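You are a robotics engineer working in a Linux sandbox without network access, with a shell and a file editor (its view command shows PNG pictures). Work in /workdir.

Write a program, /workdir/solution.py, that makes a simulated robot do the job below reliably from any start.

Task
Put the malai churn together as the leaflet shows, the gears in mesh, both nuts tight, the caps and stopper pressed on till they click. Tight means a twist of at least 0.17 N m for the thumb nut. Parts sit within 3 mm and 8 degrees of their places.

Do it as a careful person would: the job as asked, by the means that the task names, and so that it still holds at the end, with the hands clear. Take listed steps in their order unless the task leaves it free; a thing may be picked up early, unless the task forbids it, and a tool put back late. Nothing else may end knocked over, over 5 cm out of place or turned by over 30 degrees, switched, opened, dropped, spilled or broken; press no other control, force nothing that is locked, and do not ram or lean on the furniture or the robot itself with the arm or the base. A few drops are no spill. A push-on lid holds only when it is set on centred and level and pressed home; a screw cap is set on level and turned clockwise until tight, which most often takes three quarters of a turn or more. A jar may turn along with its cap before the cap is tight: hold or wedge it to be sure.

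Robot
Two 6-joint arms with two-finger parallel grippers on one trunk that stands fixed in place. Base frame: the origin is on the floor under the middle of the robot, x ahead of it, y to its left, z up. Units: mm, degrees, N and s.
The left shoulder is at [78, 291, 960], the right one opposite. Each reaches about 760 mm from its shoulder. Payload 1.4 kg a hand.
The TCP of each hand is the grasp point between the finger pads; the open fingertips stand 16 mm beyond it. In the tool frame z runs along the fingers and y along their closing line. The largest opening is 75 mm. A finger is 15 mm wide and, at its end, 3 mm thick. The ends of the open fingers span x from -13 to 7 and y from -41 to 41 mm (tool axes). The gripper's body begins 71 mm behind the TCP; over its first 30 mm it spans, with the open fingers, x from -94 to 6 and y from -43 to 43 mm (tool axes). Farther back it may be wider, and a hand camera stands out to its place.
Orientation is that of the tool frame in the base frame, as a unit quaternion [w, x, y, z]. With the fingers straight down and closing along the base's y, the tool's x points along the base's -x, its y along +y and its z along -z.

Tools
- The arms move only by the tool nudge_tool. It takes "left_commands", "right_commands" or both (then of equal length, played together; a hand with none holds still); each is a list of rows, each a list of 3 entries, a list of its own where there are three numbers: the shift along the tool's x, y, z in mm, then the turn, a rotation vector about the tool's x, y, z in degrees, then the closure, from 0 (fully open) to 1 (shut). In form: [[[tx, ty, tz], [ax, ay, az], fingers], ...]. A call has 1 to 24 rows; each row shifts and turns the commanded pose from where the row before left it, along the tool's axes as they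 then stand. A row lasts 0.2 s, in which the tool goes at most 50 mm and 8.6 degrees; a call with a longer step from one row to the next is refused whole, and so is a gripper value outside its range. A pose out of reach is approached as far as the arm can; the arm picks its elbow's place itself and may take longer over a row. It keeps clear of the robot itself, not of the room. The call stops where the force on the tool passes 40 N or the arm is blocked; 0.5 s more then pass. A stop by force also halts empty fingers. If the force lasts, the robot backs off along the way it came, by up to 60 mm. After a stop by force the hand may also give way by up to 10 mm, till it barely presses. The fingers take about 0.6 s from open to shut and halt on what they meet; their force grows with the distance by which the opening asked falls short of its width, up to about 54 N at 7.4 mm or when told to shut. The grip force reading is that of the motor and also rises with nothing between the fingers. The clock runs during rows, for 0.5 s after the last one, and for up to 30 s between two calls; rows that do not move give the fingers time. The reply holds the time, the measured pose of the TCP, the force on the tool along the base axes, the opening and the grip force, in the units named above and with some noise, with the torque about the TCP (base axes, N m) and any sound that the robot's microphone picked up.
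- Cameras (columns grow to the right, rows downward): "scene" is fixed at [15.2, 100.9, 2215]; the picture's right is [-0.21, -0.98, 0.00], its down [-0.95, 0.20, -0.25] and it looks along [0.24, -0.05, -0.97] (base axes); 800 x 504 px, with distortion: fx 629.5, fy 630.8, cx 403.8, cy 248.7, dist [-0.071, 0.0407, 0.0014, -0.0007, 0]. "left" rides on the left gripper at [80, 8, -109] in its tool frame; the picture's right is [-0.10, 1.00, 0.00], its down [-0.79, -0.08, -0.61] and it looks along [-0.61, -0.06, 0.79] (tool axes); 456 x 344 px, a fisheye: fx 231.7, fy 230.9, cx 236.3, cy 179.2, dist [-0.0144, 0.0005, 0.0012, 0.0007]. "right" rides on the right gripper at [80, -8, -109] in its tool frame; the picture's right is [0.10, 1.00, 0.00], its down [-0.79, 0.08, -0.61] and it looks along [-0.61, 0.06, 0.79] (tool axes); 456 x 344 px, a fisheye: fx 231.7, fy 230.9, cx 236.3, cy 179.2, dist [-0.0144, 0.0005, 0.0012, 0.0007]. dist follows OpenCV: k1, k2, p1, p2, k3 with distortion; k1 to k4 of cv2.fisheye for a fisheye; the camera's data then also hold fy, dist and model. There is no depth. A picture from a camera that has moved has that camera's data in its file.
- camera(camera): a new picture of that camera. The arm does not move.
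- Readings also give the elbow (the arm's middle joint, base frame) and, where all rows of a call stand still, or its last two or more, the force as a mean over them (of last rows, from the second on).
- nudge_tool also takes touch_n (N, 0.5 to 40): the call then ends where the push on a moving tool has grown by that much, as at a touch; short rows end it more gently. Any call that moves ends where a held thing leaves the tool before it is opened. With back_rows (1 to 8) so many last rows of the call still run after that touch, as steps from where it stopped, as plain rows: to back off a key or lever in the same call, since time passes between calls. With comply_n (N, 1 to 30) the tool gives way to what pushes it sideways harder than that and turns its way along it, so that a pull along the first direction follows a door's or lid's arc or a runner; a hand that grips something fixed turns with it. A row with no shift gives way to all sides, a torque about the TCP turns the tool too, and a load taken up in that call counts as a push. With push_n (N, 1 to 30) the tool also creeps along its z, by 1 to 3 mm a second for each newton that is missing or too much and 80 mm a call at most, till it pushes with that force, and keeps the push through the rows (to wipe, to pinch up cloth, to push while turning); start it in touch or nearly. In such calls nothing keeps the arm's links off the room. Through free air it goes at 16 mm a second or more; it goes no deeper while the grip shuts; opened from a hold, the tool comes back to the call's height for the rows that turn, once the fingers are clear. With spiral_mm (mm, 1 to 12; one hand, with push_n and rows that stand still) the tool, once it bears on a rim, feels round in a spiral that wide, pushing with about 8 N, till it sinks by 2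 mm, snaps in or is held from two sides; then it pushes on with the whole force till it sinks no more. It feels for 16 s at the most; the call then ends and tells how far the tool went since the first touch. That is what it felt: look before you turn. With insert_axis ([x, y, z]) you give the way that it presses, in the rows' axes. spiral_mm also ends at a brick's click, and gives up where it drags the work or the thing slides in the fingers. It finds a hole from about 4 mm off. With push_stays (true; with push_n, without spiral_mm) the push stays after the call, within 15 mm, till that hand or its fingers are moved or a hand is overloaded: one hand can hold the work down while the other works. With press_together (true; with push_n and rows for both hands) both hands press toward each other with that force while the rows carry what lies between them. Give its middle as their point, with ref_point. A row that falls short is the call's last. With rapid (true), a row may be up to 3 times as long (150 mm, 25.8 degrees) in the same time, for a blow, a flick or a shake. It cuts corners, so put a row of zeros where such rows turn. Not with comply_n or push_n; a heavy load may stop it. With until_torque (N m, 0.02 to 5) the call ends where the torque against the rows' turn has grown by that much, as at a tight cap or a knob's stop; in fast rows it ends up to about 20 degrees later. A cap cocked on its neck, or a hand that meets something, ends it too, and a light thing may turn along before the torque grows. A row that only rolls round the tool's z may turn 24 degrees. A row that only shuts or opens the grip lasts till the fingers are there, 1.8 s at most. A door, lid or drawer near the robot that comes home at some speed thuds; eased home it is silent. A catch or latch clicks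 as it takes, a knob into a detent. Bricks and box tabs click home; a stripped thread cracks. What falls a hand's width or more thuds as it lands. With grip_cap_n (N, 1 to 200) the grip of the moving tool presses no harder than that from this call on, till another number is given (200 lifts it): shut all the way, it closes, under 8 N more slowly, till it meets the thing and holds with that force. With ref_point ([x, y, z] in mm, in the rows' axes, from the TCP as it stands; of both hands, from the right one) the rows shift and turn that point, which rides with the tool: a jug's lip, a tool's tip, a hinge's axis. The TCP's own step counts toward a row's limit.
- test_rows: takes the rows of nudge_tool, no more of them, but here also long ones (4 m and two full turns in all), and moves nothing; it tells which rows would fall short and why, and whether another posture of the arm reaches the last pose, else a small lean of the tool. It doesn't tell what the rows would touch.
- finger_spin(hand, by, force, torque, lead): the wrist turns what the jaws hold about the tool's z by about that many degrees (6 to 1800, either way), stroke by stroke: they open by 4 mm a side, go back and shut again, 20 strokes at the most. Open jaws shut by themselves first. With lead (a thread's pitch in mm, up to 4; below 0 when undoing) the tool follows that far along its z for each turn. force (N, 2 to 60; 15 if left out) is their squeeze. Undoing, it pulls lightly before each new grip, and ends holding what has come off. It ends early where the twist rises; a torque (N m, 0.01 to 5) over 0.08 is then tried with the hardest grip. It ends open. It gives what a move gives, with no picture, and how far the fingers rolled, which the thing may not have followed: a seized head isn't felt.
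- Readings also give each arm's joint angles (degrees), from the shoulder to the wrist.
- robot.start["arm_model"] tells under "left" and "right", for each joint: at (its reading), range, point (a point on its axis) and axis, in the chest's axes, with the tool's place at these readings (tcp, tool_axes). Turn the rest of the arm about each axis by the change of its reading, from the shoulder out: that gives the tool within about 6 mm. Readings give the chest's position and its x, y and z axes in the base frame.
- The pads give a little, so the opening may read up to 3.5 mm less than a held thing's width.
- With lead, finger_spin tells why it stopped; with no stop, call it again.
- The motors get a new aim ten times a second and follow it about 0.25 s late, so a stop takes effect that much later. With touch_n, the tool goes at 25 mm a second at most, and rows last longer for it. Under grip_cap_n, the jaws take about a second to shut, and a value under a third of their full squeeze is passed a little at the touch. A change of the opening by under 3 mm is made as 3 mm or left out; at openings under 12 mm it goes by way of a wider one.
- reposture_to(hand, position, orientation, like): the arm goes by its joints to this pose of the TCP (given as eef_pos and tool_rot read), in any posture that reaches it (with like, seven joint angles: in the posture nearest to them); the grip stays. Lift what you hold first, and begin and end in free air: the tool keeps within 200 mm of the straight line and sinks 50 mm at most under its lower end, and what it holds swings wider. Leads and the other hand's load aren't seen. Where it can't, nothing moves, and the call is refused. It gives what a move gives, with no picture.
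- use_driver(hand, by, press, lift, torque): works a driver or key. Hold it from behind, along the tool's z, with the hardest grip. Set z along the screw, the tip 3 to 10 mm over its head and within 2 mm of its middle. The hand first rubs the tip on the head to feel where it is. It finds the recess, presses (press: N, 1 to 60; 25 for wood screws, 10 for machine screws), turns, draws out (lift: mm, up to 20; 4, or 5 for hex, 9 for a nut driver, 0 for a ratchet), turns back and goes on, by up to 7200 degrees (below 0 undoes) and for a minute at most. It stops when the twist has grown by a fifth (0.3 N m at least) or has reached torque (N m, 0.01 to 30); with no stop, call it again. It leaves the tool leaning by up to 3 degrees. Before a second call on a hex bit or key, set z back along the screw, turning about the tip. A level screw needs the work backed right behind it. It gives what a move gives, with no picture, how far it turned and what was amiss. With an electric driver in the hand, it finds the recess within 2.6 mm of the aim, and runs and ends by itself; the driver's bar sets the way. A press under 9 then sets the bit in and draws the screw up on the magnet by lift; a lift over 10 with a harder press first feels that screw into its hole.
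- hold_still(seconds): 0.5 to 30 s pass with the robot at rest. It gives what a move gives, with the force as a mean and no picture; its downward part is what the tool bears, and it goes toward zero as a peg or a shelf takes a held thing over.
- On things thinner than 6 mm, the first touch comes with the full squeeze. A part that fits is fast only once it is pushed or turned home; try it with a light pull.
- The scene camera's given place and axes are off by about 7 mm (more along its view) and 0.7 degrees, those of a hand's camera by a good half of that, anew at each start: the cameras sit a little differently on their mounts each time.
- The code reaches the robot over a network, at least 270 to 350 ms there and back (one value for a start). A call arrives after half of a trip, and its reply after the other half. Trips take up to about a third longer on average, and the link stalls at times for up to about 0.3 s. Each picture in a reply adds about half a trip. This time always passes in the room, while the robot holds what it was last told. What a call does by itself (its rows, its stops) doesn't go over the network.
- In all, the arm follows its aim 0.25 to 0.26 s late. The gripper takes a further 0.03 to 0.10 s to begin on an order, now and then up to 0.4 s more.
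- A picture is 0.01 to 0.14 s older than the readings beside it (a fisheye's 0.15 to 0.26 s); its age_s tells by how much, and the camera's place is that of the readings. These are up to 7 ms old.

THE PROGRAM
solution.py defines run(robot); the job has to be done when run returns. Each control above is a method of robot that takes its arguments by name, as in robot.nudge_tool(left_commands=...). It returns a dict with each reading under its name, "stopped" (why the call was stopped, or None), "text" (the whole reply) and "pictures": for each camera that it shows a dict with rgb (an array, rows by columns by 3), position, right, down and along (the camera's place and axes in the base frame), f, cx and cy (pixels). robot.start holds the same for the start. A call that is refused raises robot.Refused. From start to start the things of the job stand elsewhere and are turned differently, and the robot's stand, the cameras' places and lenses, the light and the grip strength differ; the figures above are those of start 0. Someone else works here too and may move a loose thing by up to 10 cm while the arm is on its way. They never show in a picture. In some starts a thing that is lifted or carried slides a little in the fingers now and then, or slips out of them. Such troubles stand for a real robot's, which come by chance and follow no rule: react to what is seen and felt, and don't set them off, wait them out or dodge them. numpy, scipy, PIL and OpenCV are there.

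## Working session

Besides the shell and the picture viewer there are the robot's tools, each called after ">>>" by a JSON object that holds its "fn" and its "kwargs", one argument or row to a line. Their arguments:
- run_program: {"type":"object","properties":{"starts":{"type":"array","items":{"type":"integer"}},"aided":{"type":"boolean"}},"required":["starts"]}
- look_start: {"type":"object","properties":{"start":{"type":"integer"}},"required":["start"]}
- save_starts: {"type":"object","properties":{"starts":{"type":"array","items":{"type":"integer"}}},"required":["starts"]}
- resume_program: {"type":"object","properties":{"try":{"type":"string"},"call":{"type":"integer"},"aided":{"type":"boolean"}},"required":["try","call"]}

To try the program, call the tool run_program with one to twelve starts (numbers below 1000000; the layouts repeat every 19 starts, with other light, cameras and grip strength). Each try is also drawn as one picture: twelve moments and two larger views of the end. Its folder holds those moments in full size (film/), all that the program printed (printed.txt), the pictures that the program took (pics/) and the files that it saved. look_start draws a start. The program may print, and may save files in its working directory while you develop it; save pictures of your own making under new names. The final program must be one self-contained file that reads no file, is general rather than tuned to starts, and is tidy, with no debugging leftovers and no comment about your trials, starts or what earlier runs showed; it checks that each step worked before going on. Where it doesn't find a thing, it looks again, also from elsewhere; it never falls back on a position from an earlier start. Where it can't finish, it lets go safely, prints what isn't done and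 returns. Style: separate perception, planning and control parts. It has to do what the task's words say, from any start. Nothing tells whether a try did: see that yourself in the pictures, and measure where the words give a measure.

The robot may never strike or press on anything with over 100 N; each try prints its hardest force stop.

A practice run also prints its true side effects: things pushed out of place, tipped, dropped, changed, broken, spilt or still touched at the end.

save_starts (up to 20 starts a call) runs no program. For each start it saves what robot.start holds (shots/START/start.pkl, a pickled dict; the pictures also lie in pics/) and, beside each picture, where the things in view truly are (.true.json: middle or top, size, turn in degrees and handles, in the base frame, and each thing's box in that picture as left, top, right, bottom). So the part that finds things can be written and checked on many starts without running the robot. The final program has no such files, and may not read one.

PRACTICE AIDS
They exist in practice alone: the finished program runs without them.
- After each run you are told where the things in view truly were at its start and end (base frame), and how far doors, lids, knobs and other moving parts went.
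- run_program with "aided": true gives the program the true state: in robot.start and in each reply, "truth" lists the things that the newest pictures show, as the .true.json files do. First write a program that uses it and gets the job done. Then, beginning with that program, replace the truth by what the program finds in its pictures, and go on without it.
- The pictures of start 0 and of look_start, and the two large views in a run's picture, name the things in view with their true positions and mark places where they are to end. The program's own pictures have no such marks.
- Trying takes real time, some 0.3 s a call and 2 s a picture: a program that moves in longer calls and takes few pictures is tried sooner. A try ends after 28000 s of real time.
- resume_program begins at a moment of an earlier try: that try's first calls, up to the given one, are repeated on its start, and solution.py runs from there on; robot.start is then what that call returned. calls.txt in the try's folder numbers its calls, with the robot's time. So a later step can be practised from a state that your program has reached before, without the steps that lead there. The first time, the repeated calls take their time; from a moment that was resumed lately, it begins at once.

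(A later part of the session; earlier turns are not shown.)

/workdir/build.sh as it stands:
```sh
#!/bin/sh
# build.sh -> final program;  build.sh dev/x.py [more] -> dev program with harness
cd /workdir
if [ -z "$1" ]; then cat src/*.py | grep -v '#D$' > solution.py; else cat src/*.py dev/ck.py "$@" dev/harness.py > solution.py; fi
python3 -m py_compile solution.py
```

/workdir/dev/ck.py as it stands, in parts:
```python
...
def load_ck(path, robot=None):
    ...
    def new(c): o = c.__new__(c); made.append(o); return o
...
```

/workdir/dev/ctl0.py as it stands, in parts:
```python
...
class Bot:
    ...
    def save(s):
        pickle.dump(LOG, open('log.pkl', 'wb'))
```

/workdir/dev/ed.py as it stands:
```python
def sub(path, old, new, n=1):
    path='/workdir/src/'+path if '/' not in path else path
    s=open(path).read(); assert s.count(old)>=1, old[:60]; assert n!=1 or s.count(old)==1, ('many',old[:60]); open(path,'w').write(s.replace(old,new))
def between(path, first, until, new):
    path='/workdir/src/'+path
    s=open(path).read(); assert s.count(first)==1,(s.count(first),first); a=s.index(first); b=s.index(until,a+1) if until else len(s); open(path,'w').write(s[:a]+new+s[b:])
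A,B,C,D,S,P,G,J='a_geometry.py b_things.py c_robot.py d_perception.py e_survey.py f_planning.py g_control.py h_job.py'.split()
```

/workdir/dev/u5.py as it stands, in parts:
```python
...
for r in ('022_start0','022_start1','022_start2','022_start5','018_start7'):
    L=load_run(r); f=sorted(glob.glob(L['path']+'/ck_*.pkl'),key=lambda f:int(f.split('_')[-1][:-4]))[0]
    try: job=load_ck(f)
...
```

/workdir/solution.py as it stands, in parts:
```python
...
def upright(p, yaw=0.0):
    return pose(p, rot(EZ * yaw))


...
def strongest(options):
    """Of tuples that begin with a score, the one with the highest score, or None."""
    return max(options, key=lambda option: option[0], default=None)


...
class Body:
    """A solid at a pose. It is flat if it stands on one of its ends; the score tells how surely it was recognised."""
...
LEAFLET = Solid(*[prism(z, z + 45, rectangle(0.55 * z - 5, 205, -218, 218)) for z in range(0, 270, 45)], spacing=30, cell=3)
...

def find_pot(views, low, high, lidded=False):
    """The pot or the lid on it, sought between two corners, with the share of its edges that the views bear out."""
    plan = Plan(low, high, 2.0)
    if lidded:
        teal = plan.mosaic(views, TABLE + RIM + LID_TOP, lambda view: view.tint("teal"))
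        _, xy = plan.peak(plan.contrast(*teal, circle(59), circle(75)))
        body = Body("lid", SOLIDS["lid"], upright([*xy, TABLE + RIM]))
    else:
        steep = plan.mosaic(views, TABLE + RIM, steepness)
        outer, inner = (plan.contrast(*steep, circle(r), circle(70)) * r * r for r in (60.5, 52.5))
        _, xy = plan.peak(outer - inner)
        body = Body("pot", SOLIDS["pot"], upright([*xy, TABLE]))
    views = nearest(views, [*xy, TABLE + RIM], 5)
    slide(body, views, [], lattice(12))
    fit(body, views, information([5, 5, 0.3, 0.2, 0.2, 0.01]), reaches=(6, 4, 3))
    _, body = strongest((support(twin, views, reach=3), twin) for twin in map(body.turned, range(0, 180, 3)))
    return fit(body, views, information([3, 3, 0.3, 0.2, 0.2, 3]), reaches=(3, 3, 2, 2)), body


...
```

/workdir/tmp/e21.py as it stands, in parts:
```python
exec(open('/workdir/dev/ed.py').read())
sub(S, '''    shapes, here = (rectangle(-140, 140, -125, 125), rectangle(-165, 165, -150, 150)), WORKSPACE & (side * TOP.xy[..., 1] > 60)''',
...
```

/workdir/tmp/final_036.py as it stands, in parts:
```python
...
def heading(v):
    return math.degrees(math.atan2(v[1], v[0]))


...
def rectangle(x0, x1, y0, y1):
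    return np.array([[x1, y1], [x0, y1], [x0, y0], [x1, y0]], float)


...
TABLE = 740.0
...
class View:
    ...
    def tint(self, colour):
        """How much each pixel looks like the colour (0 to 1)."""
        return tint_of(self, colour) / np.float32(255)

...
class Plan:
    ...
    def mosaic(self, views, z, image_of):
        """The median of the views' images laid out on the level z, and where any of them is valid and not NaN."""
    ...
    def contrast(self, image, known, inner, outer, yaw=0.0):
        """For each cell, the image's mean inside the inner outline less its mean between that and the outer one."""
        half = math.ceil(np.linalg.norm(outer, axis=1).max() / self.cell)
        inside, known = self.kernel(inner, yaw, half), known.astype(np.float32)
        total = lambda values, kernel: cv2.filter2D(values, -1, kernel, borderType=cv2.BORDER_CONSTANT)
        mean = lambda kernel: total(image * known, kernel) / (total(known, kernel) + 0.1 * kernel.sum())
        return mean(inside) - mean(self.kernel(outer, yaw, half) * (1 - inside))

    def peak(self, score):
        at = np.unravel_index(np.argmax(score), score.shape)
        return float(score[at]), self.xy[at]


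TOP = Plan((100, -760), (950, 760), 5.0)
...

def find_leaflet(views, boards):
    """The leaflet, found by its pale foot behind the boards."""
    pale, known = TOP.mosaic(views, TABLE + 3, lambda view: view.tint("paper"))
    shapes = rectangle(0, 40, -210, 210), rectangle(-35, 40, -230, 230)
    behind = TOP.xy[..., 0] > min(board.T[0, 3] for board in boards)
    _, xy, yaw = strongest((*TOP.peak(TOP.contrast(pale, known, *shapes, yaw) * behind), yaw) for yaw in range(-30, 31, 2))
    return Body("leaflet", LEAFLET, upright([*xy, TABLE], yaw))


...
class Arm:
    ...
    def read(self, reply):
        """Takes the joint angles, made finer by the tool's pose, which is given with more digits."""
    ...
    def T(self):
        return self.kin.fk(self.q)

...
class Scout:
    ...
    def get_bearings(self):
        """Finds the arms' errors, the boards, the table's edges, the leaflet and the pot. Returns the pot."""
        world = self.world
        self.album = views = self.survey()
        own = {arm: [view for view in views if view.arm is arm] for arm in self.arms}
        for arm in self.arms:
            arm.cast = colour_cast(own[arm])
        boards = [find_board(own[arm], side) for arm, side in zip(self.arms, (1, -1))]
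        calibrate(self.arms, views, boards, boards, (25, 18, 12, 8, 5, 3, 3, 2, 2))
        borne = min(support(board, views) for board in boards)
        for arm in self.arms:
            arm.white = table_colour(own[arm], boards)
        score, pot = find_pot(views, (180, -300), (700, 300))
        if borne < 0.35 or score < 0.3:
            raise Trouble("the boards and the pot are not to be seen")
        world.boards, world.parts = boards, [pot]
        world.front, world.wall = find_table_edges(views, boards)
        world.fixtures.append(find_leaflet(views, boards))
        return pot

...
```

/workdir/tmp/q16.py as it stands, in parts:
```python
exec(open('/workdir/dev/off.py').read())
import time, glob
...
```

```bash
cd /workdir; python3 - <<'E'
exec(open('/workdir/dev/ed.py').read())
sub(S,'''def find_leaflet(views, boards):
    """The leaflet, found by its pale foot behind the boards."""
    pale, known = TOP.mosaic(views, TABLE + 3, lambda view: view.tint("paper"))
    shapes = rectangle(0, 40, -210, 210), rectangle(-35, 40, -230, 230)
    behind = TOP.xy[..., 0] > min(board.T[0, 3] for board in boards)
''','''def find_leaflet(views, boards, wall):
    """The leaflet, found by its pale foot behind the boards and clear of the wall, which is pale too."""
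    pale, known = TOP.mosaic(views, TABLE + 3, lambda view: view.tint("paper"))
    shapes = rectangle(0, 40, -210, 210), rectangle(-35, 40, -230, 230)
    behind = (TOP.xy[..., 0] > min(board.T[0, 3] for board in boards)) & (TOP.xy[..., 1] > wall + 200)
''')
sub(J,'find_leaflet(views, boards))','find_leaflet(views, boards, world.wall))')
E
cat > tmp/leafcheck.py <<'E'
import sys
exec(open('/workdir/dev/off.py').read())
from multiprocessing import Pool
cv2.setNumThreads(1)
def one(d):
    try:
        f=sorted(glob.glob(d+'/ck_*.pkl'),key=lambda f:int(f.split('_')[-1][:-4]))[0]
        job=load_ck(f); W=job.world; views=job.scout.album[:16]
        old=W.fixtures[1].T; new=find_leaflet(views,W.boards,W.wall).T
        pale, known = TOP.mosaic(views, TABLE + 3, lambda view: view.tint("paper"))
        shapes = rectangle(0, 40, -210, 210), rectangle(-35, 40, -230, 230)
        behind = (TOP.xy[..., 0] > min(b.T[0, 3] for b in W.boards)) & (TOP.xy[..., 1] > W.wall + 200)
        C=np.max([TOP.contrast(pale, known, *shapes, yaw) for yaw in range(-30,31,2)],0)*behind
        far=np.linalg.norm(TOP.xy-new[:2,3],axis=2)>200
        mid=np.mean([b.T[:2,3] for b in W.boards],0)
        return '%s old %s new %s yaw %.0f rel %s wall %.0f score %.2f rival %.2f at %s'%(d[-11:],old[:2,3],new[:2,3],heading(new[:3,0]),(new[:2,3]-mid).round(),W.wall,C.max(),(C*far).max(),TOP.peak(C*far)[1])
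    except Exception as e: return d[-11:]+' '+repr(e)[:80]
ds=sorted(glob.glob('/workdir/runs/038_*')+glob.glob('/workdir/runs/035_*')+glob.glob('/workdir/runs/03[234]_*'))
ds=[d for d in ds if glob.glob(d+'/ck_*.pkl')]
with Pool(4) as p:
    for r in p.map(one,ds): print(r)
E
timeout 400 python3 tmp/leafcheck.py; diff <(cat src/*.py | grep -v '#D$') tmp/final_036.py
```

```text
033_start17 old [555. 105.] new [555. 105.] yaw -8 rel [226. -49.] wall -485 score 0.45 rival 0.26 at [525. -95.]
034_start17 old [555. 105.] new [555. 105.] yaw -8 rel [226. -49.] wall -485 score 0.45 rival 0.26 at [525. -95.]
035_start55 old [555. 105.] new [555. 105.] yaw -8 rel [226. -49.] wall -485 score 0.57 rival 0.33 at [525. -95.]
035_start56 old [595. -50.] new [595. -50.] yaw 0 rel [229. -21.] wall -635 score 0.58 rival 0.33 at [ 930. -395.]
035_start57 old [685. 145.] new [685. 145.] yaw 2 rel [217.  69.] wall -535 score 0.46 rival 0.26 at [690. -55.]
035_start58 old [655. -30.] new [655. -35.] yaw 0 rel [237. -16.] wall -635 score 0.52 rival 0.36 at [ 825. -270.]
035_start59 old [580.  40.] new [580.  40.] yaw 6 rel [215. -36.] wall -535 score 0.59 rival 0.33 at [ 600. -160.]
035_start60 old [680. 225.] new [680. 225.] yaw 0 rel [214.  91.] wall -485 score 0.34 rival 0.20 at [880. 260.]
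035_start61 old [595. 115.] new [595. 120.] yaw 2 rel [171.  74.] wall -585 score 0.61 rival 0.37 at [600. -80.]
035_start62 old [650.  -5.] new [650.  -5.] yaw 6 rel [229. -48.] wall -585 score 0.62 rival 0.34 at [ 780. -235.]
035_start63 old [620. 180.] new [620. 180.] yaw 0 rel [206. 122.] wall -535 score 0.59 rival 0.34 at [625. -20.]
035_start64 old [630. -65.] new [630. -65.] yaw 6 rel [212. -12.] wall -690 score 0.51 rival 0.27 at [ 655. -265.]
035_start65 old [655.  40.] new [655.  40.] yaw 0 rel [242.  12.] wall -580 score 0.60 rival 0.35 at [805. 260.]
035_start66 old [695. -65.] new [695. -65.] yaw 12 rel [223. -91.] wall -585 score 0.46 rival 0.38 at [940. 425.]
38_start112 old [555. 105.] new [555. 105.] yaw -8 rel [226. -49.] wall -485 score 0.61 rival 0.34 at [525. -95.]
38_start131 old [ 455. -720.] new [555. 105.] yaw -8 rel [226. -49.] wall -485 score 0.38 rival 0.28 at [ 945. -220.]
38_start150 old [555. 105.] new [555. 105.] yaw -8 rel [226. -49.] wall -485 score 0.55 rival 0.33 at [525. -95.]
038_start93 old [ 450. -720.] new [555. 105.] yaw -8 rel [226. -49.] wall -485 score 0.43 rival 0.32 at [940. 655.]
1074,1075c1074,1075
< def find_leaflet(views, boards, wall):
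<     """The leaflet, found by its pale foot behind the boards and clear of the wall, which is pale too."""
---
> def find_leaflet(views, boards):
>     """The leaflet, found by its pale foot behind the boards."""
1078c1078
<     behind = (TOP.xy[..., 0] > min(board.T[0, 3] for board in boards)) & (TOP.xy[..., 1] > wall + 200)
---
>     behind = TOP.xy[..., 0] > min(board.T[0, 3] for board in boards)
2243c2243
<         world.fixtures.append(find_leaflet(views, boards, world.wall))
---
>         world.fixtures.append(find_leaflet(views, boards))
```

```bash
cd /workdir; python3 - <<'E'
import glob,os
from PIL import Image, ImageDraw
fs=sorted(glob.glob('runs/037_start93/pics/*.png'), key=lambda f:int(os.path.basename(f).split('_')[0]))
n=lambda f:int(os.path.basename(f).split('_')[0])
sel=[f for f in fs if 'right' in f and 30<n(f)<50][:3]+[f for f in fs if 484<=n(f)<=535][:9]+[f for f in fs if 800<=n(f)<=822][:8]
W=Image.new('RGB',(342*5,258*4))
for i,f in enumerate(sel[:20]):
    im=Image.open(f).convert('RGB').resize((342,258))
    ImageDraw.Draw(im).text((4,4),os.path.basename(f)[:-4],fill=(255,255,0))
    W.paste(im,((i%5)*342,(i//5)*258))
W.save('tmp/s93b.png')
E
```

```text
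(no output)
```

View /workdir/tmp/s93b.png

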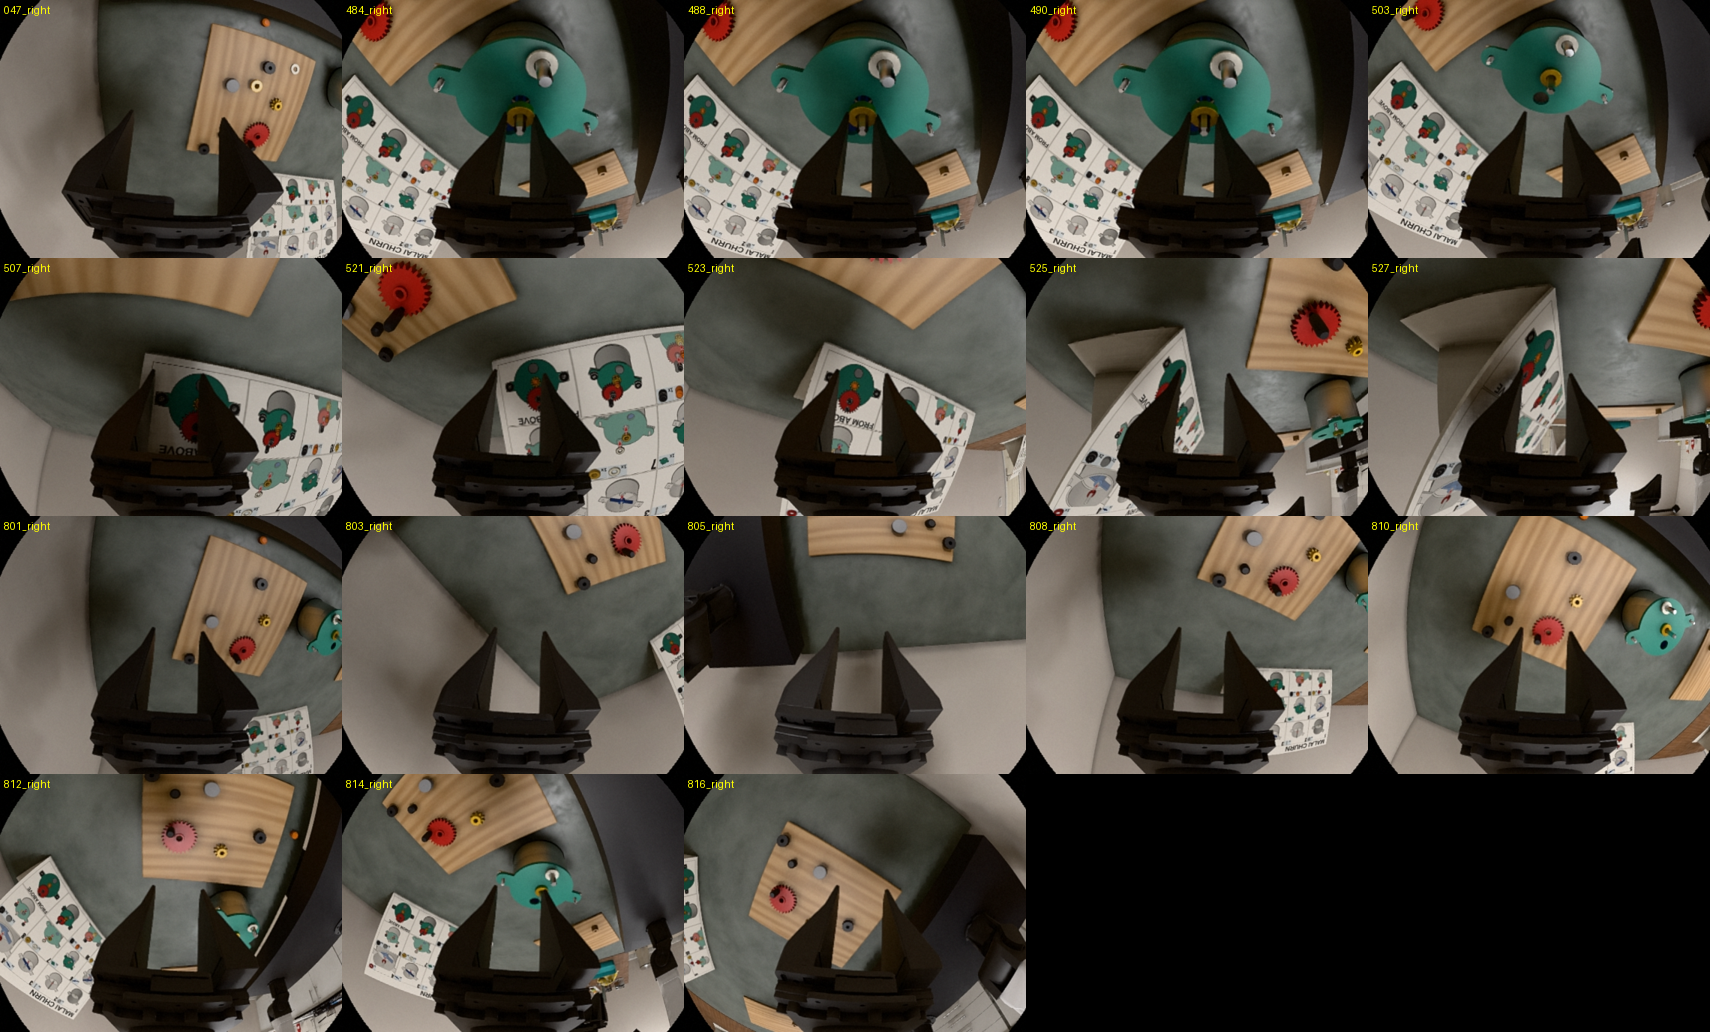

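```bash
cd /workdir; python3 - <<'E'
exec(open('/workdir/dev/ed.py').read())
between(S,'def find_leaflet(','def find_pot(','''def find_leaflet(views, boards):
    """The leaflet, found by its pale foot behind the boards and between them, away from the walls, which are pale too."""
    pale, known = TOP.mosaic(views, TABLE + 3, lambda view: view.tint("paper"))
    shapes = rectangle(0, 40, -210, 210), rectangle(-35, 40, -230, 230)
    middles = np.array([board.T[:2, 3] for board in boards])
    behind = ((TOP.xy > middles.min(0)) & (TOP.xy < middles.max(0) + [330, 0])).all(2)
    _, xy, yaw = strongest((*TOP.peak(TOP.contrast(pale, known, *shapes, yaw) * behind), yaw) for yaw in range(-30, 31, 2))
    return Body("leaflet", LEAFLET, upright([*xy, TABLE], yaw))


''')
sub(J,'find_leaflet(views, boards, world.wall))','find_leaflet(views, boards))')
s=open('/workdir/tmp/leafcheck.py').read()
s=s.replace('find_leaflet(views,W.boards,W.wall)','find_leaflet(views,W.boards)')
s=s.replace('behind = (TOP.xy[..., 0] > min(b.T[0, 3] for b in W.boards)) & (TOP.xy[..., 1] > W.wall + 200)','M=np.array([b.T[:2,3] for b in W.boards]); behind = ((TOP.xy > M.min(0)) & (TOP.xy < M.max(0) + [330, 0])).all(2)')
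s=s.replace("glob.glob('/workdir/runs/03[234]_*')","glob.glob('/workdir/runs/03[0-4]_*')+glob.glob('/workdir/runs/02[5-9]_*')")
open('/workdir/tmp/leafcheck.py','w').write(s)
E
timeout 300 python3 tmp/leafcheck.py | cut -c1-130; ./build.sh; diff solution.py tmp/final_036.py; python3 dev/unused.py
```

```text
/025_start0 old [685. 150.] new [685. 150.] yaw 2 rel [217.  74.] wall -535 score 0.59 rival 0.35 at [690. -50.]
025_start11 old [750.  20.] new [755.  25.] yaw -12 rel [237. -76.] wall -535 score 0.63 rival 0.32 at [ 710. -170.]
025_start12 old [555. -45.] new [560. -45.] yaw 0 rel [207. -27.] wall -630 score 0.52 rival 0.27 at [ 555. -245.]
025_start13 old [745.  30.] new [745.  30.] yaw -8 rel [226. -15.] wall -585 score 0.59 rival 0.34 at [870. 235.]
025_start14 old [690.  60.] new [690.  60.] yaw 4 rel [214. -31.] wall -535 score 0.65 rival 0.38 at [800. 300.]
025_start16 old [685.  15.] new [685.  15.] yaw -12 rel [217.   3.] wall -585 score 0.64 rival 0.38 at [ 755. -190.]
025_start18 old [595. -50.] new [595. -50.] yaw 0 rel [229. -21.] wall -635 score 0.47 rival 0.26 at [595. 155.]
/025_start2 old [580.  40.] new [580.  40.] yaw 6 rel [215. -37.] wall -525 score 0.56 rival 0.31 at [ 605. -160.]
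/025_start4 old [595. 120.] new [595. 120.] yaw 2 rel [171.  74.] wall -585 score 0.48 rival 0.29 at [600. -80.]
/025_start5 old [650.  -5.] new [650.  -5.] yaw 4 rel [229. -48.] wall -585 score 0.59 rival 0.35 at [760. 230.]
/025_start6 old [620. 180.] new [620. 180.] yaw 0 rel [206. 123.] wall -535 score 0.56 rival 0.32 at [625. -20.]
/025_start7 old [630. -65.] new [630. -65.] yaw 6 rel [212. -12.] wall -685 score 0.48 rival 0.26 at [ 720. -245.]
027_start12 old [555. -45.] new [560. -45.] yaw 0 rel [207. -27.] wall -630 score 0.52 rival 0.27 at [ 555. -245.]
027_start17 old [555. 105.] new [555. 105.] yaw -8 rel [226. -49.] wall -485 score 0.46 rival 0.27 at [525. -95.]
027_start18 old [595. -50.] new [595. -50.] yaw 0 rel [229. -21.] wall -635 score 0.48 rival 0.26 at [595. 155.]
027_start19 old [685. 145.] new [685. 145.] yaw 2 rel [217.  69.] wall -540 score 0.64 rival 0.37 at [695. -55.]
027_start20 old [655. -35.] new [655. -35.] yaw 0 rel [237. -16.] wall -635 score 0.60 rival 0.32 at [645. 165.]
027_start22 old [680. 225.] new [685. 230.] yaw 0 rel [219.  96.] wall -490 score 0.53 rival 0.32 at [680.  30.]
027_start25 old [620. 180.] new [620. 180.] yaw 0 rel [206. 122.] wall -535 score 0.51 rival 0.30 at [625. -20.]
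027_start26 old [635. -65.] new [635. -65.] yaw 6 rel [216. -12.] wall -690 score 0.32 rival 0.24 at [ 655. -265.]
027_start27 old [655.  40.] new [655.  45.] yaw 0 rel [  38. -205.] wall -620 score 0.33 rival 0.30 at [925. 265.]
027_start28 old [695. -65.] new [700. -65.] yaw 10 rel [228. -90.] wall -585 score 0.59 rival 0.35 at [800. 160.]
027_start29 old [580.  20.] new [580.  20.] yaw -4 rel [228.   5.] wall -585 score 0.54 rival 0.30 at [ 570. -180.]
027_start34 old [ 655. -150.] new [ 655. -150.] yaw -8 rel [237. -77.] wall -685 score 0.57 rival 0.30 at [ 625. -350.]
028_start12 old [555. -45.] new [560. -45.] yaw 0 rel [207. -27.] wall -630 score 0.51 rival 0.27 at [ 555. -245.]
028_start17 old [555. 105.] new [555. 105.] yaw -8 rel [226. -50.] wall -485 score 0.45 rival 0.26 at [525. -95.]
028_start21 old [580.  40.] new [580.  40.] yaw 6 rel [215. -36.] wall -535 score 0.60 rival 0.34 at [ 600. -160.]
028_start24 old [650.  -5.] new [650.  -5.] yaw 6 rel [229. -48.] wall -580 score 0.55 rival 0.30 at [760. 235.]
028_start27 old [655.  45.] new [655.  45.] yaw 0 rel [242.  17.] wall -590 score 0.68 rival 0.36 at [ 655. -160.]
028_start28 old [695. -65.] new [700. -65.] yaw 10 rel [228. -91.] wall -585 score 0.59 rival 0.36 at [800. 155.]
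028_start30 old [750.  20.] new [750.  25.] yaw -12 rel [232. -76.] wall -535 score 0.58 rival 0.32 at [ 705. -170.]
028_start32 old [745.  30.] new [745.  30.] yaw -8 rel [227. -14.] wall -585 score 0.38 rival 0.24 at [ 715. -170.]
028_start33 old [690.  60.] new [690.  60.] yaw 4 rel [214. -31.] wall -540 score 0.65 rival 0.38 at [790. 235.]
028_start35 old [680.   5.] new [680.   5.] yaw -12 rel [212.  -7.] wall -580 score 0.28 rival 0.16 at [ 645. -195.]
028_start36 old [ 460. -725.] new [550. 100.] yaw -8 rel [221. -54.] wall -480 score 0.19 rival 0.13 at [ 525. -100.]
028_start42 old [595. 120.] new [595. 115.] yaw 2 rel [171.  68.] wall -585 score 0.63 rival 0.36 at [600. -85.]
031_start17 old [555. 105.] new [555. 105.] yaw -8 rel [226. -49.] wall -485 score 0.45 rival 0.26 at [525. -95.]
033_start17 old [555. 105.] new [555. 105.] yaw -8 rel [226. -49.] wall -485 score 0.45 rival 0.26 at [525. -95.]
034_start17 old [555. 105.] new [555. 105.] yaw -8 rel [226. -49.] wall -485 score 0.45 rival 0.26 at [525. -95.]
035_start55 old [555. 105.] new [555. 105.] yaw -8 rel [226. -49.] wall -485 score 0.57 rival 0.33 at [525. -95.]
035_start56 old [595. -50.] new [595. -50.] yaw 0 rel [229. -21.] wall -635 score 0.58 rival 0.28 at [ 600. -250.]
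035_start57 old [685. 145.] new [685. 145.] yaw 2 rel [217.  69.] wall -535 score 0.46 rival 0.26 at [690. -55.]
035_start58 old [655. -30.] new [655. -35.] yaw 0 rel [237. -16.] wall -635 score 0.52 rival 0.28 at [645. 165.]
035_start59 old [580.  40.] new [580.  40.] yaw 6 rel [215. -36.] wall -535 score 0.59 rival 0.33 at [ 600. -160.]
035_start60 old [680. 225.] new [680. 225.] yaw 0 rel [214.  91.] wall -485 score 0.34 rival 0.20 at [685.  25.]
035_start61 old [595. 115.] new [595. 120.] yaw 2 rel [171.  74.] wall -585 score 0.61 rival 0.37 at [600. -80.]
035_start62 old [650.  -5.] new [650.  -5.] yaw 6 rel [229. -48.] wall -585 score 0.62 rival 0.32 at [750. 225.]
035_start63 old [620. 180.] new [620. 180.] yaw 0 rel [206. 122.] wall -535 score 0.59 rival 0.34 at [625. -20.]
035_start64 old [630. -65.] new [630. -65.] yaw 6 rel [212. -12.] wall -690 score 0.51 rival 0.27 at [ 655. -265.]
035_start65 old [655.  40.] new [655.  40.] yaw 0 rel [242.  12.] wall -580 score 0.60 rival 0.30 at [ 650. -160.]
035_start66 old [695. -65.] new [695. -65.] yaw 12 rel [223. -91.] wall -585 score 0.46 rival 0.32 at [ 740. -260.]
38_start112 old [555. 105.] new [555. 105.] yaw -8 rel [226. -49.] wall -485 score 0.61 rival 0.34 at [525. -95.]
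38_start131 old [ 455. -720.] new [555. 105.] yaw -8 rel [226. -49.] wall -485 score 0.38 rival 0.24 at [525. -95.]
38_start150 old [555. 105.] new [555. 105.] yaw -8 rel [226. -49.] wall -485 score 0.55 rival 0.33 at [525. -95.]
038_start93 old [ 450. -720.] new [555. 105.] yaw -8 rel [226. -49.] wall -485 score 0.43 rival 0.27 at [525. -95.]
1075c1075
<     """The leaflet, found by its pale foot behind the boards and between them, away from the walls, which are pale too."""
---
>     """The leaflet, found by its pale foot behind the boards."""
1078,1079c1078
<     middles = np.array([board.T[:2, 3] for board in boards])
<     behind = ((TOP.xy > middles.min(0)) & (TOP.xy < middles.max(0) + [330, 0])).all(2)
---
>     behind = TOP.xy[..., 0] > min(board.T[0, 3] for board in boards)
unused globals []
unused attrs set() unused methods set()
```

```bash
cd /workdir; cp solution.py tmp/final_039.py; rm -rf tmp/src_039; cp -r src tmp/src_039; md5sum solution.py; grep -nE "\blog\(|truth|open\(|pickle|#D" solution.py | head
```

```text
0838052c8d0e179372c9689e5f8276a5  solution.py
669:    bright = np.log((grey + 0.03) / (cv2.resize(cv2.medianBlur(small, 25), grey.shape[::-1]) / np.float32(200) + 0.03))
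702:    grey = np.log(softened(view).mean(2) + 30)
1210:        hole, rim = np.log(sample(view.light, view.project(apply(body.T, rings))).mean(2) + 50)
1810:                plans.append((math.log(count) - np.linalg.norm(shift) / 30 + world.whim() / 4, start, end))
```

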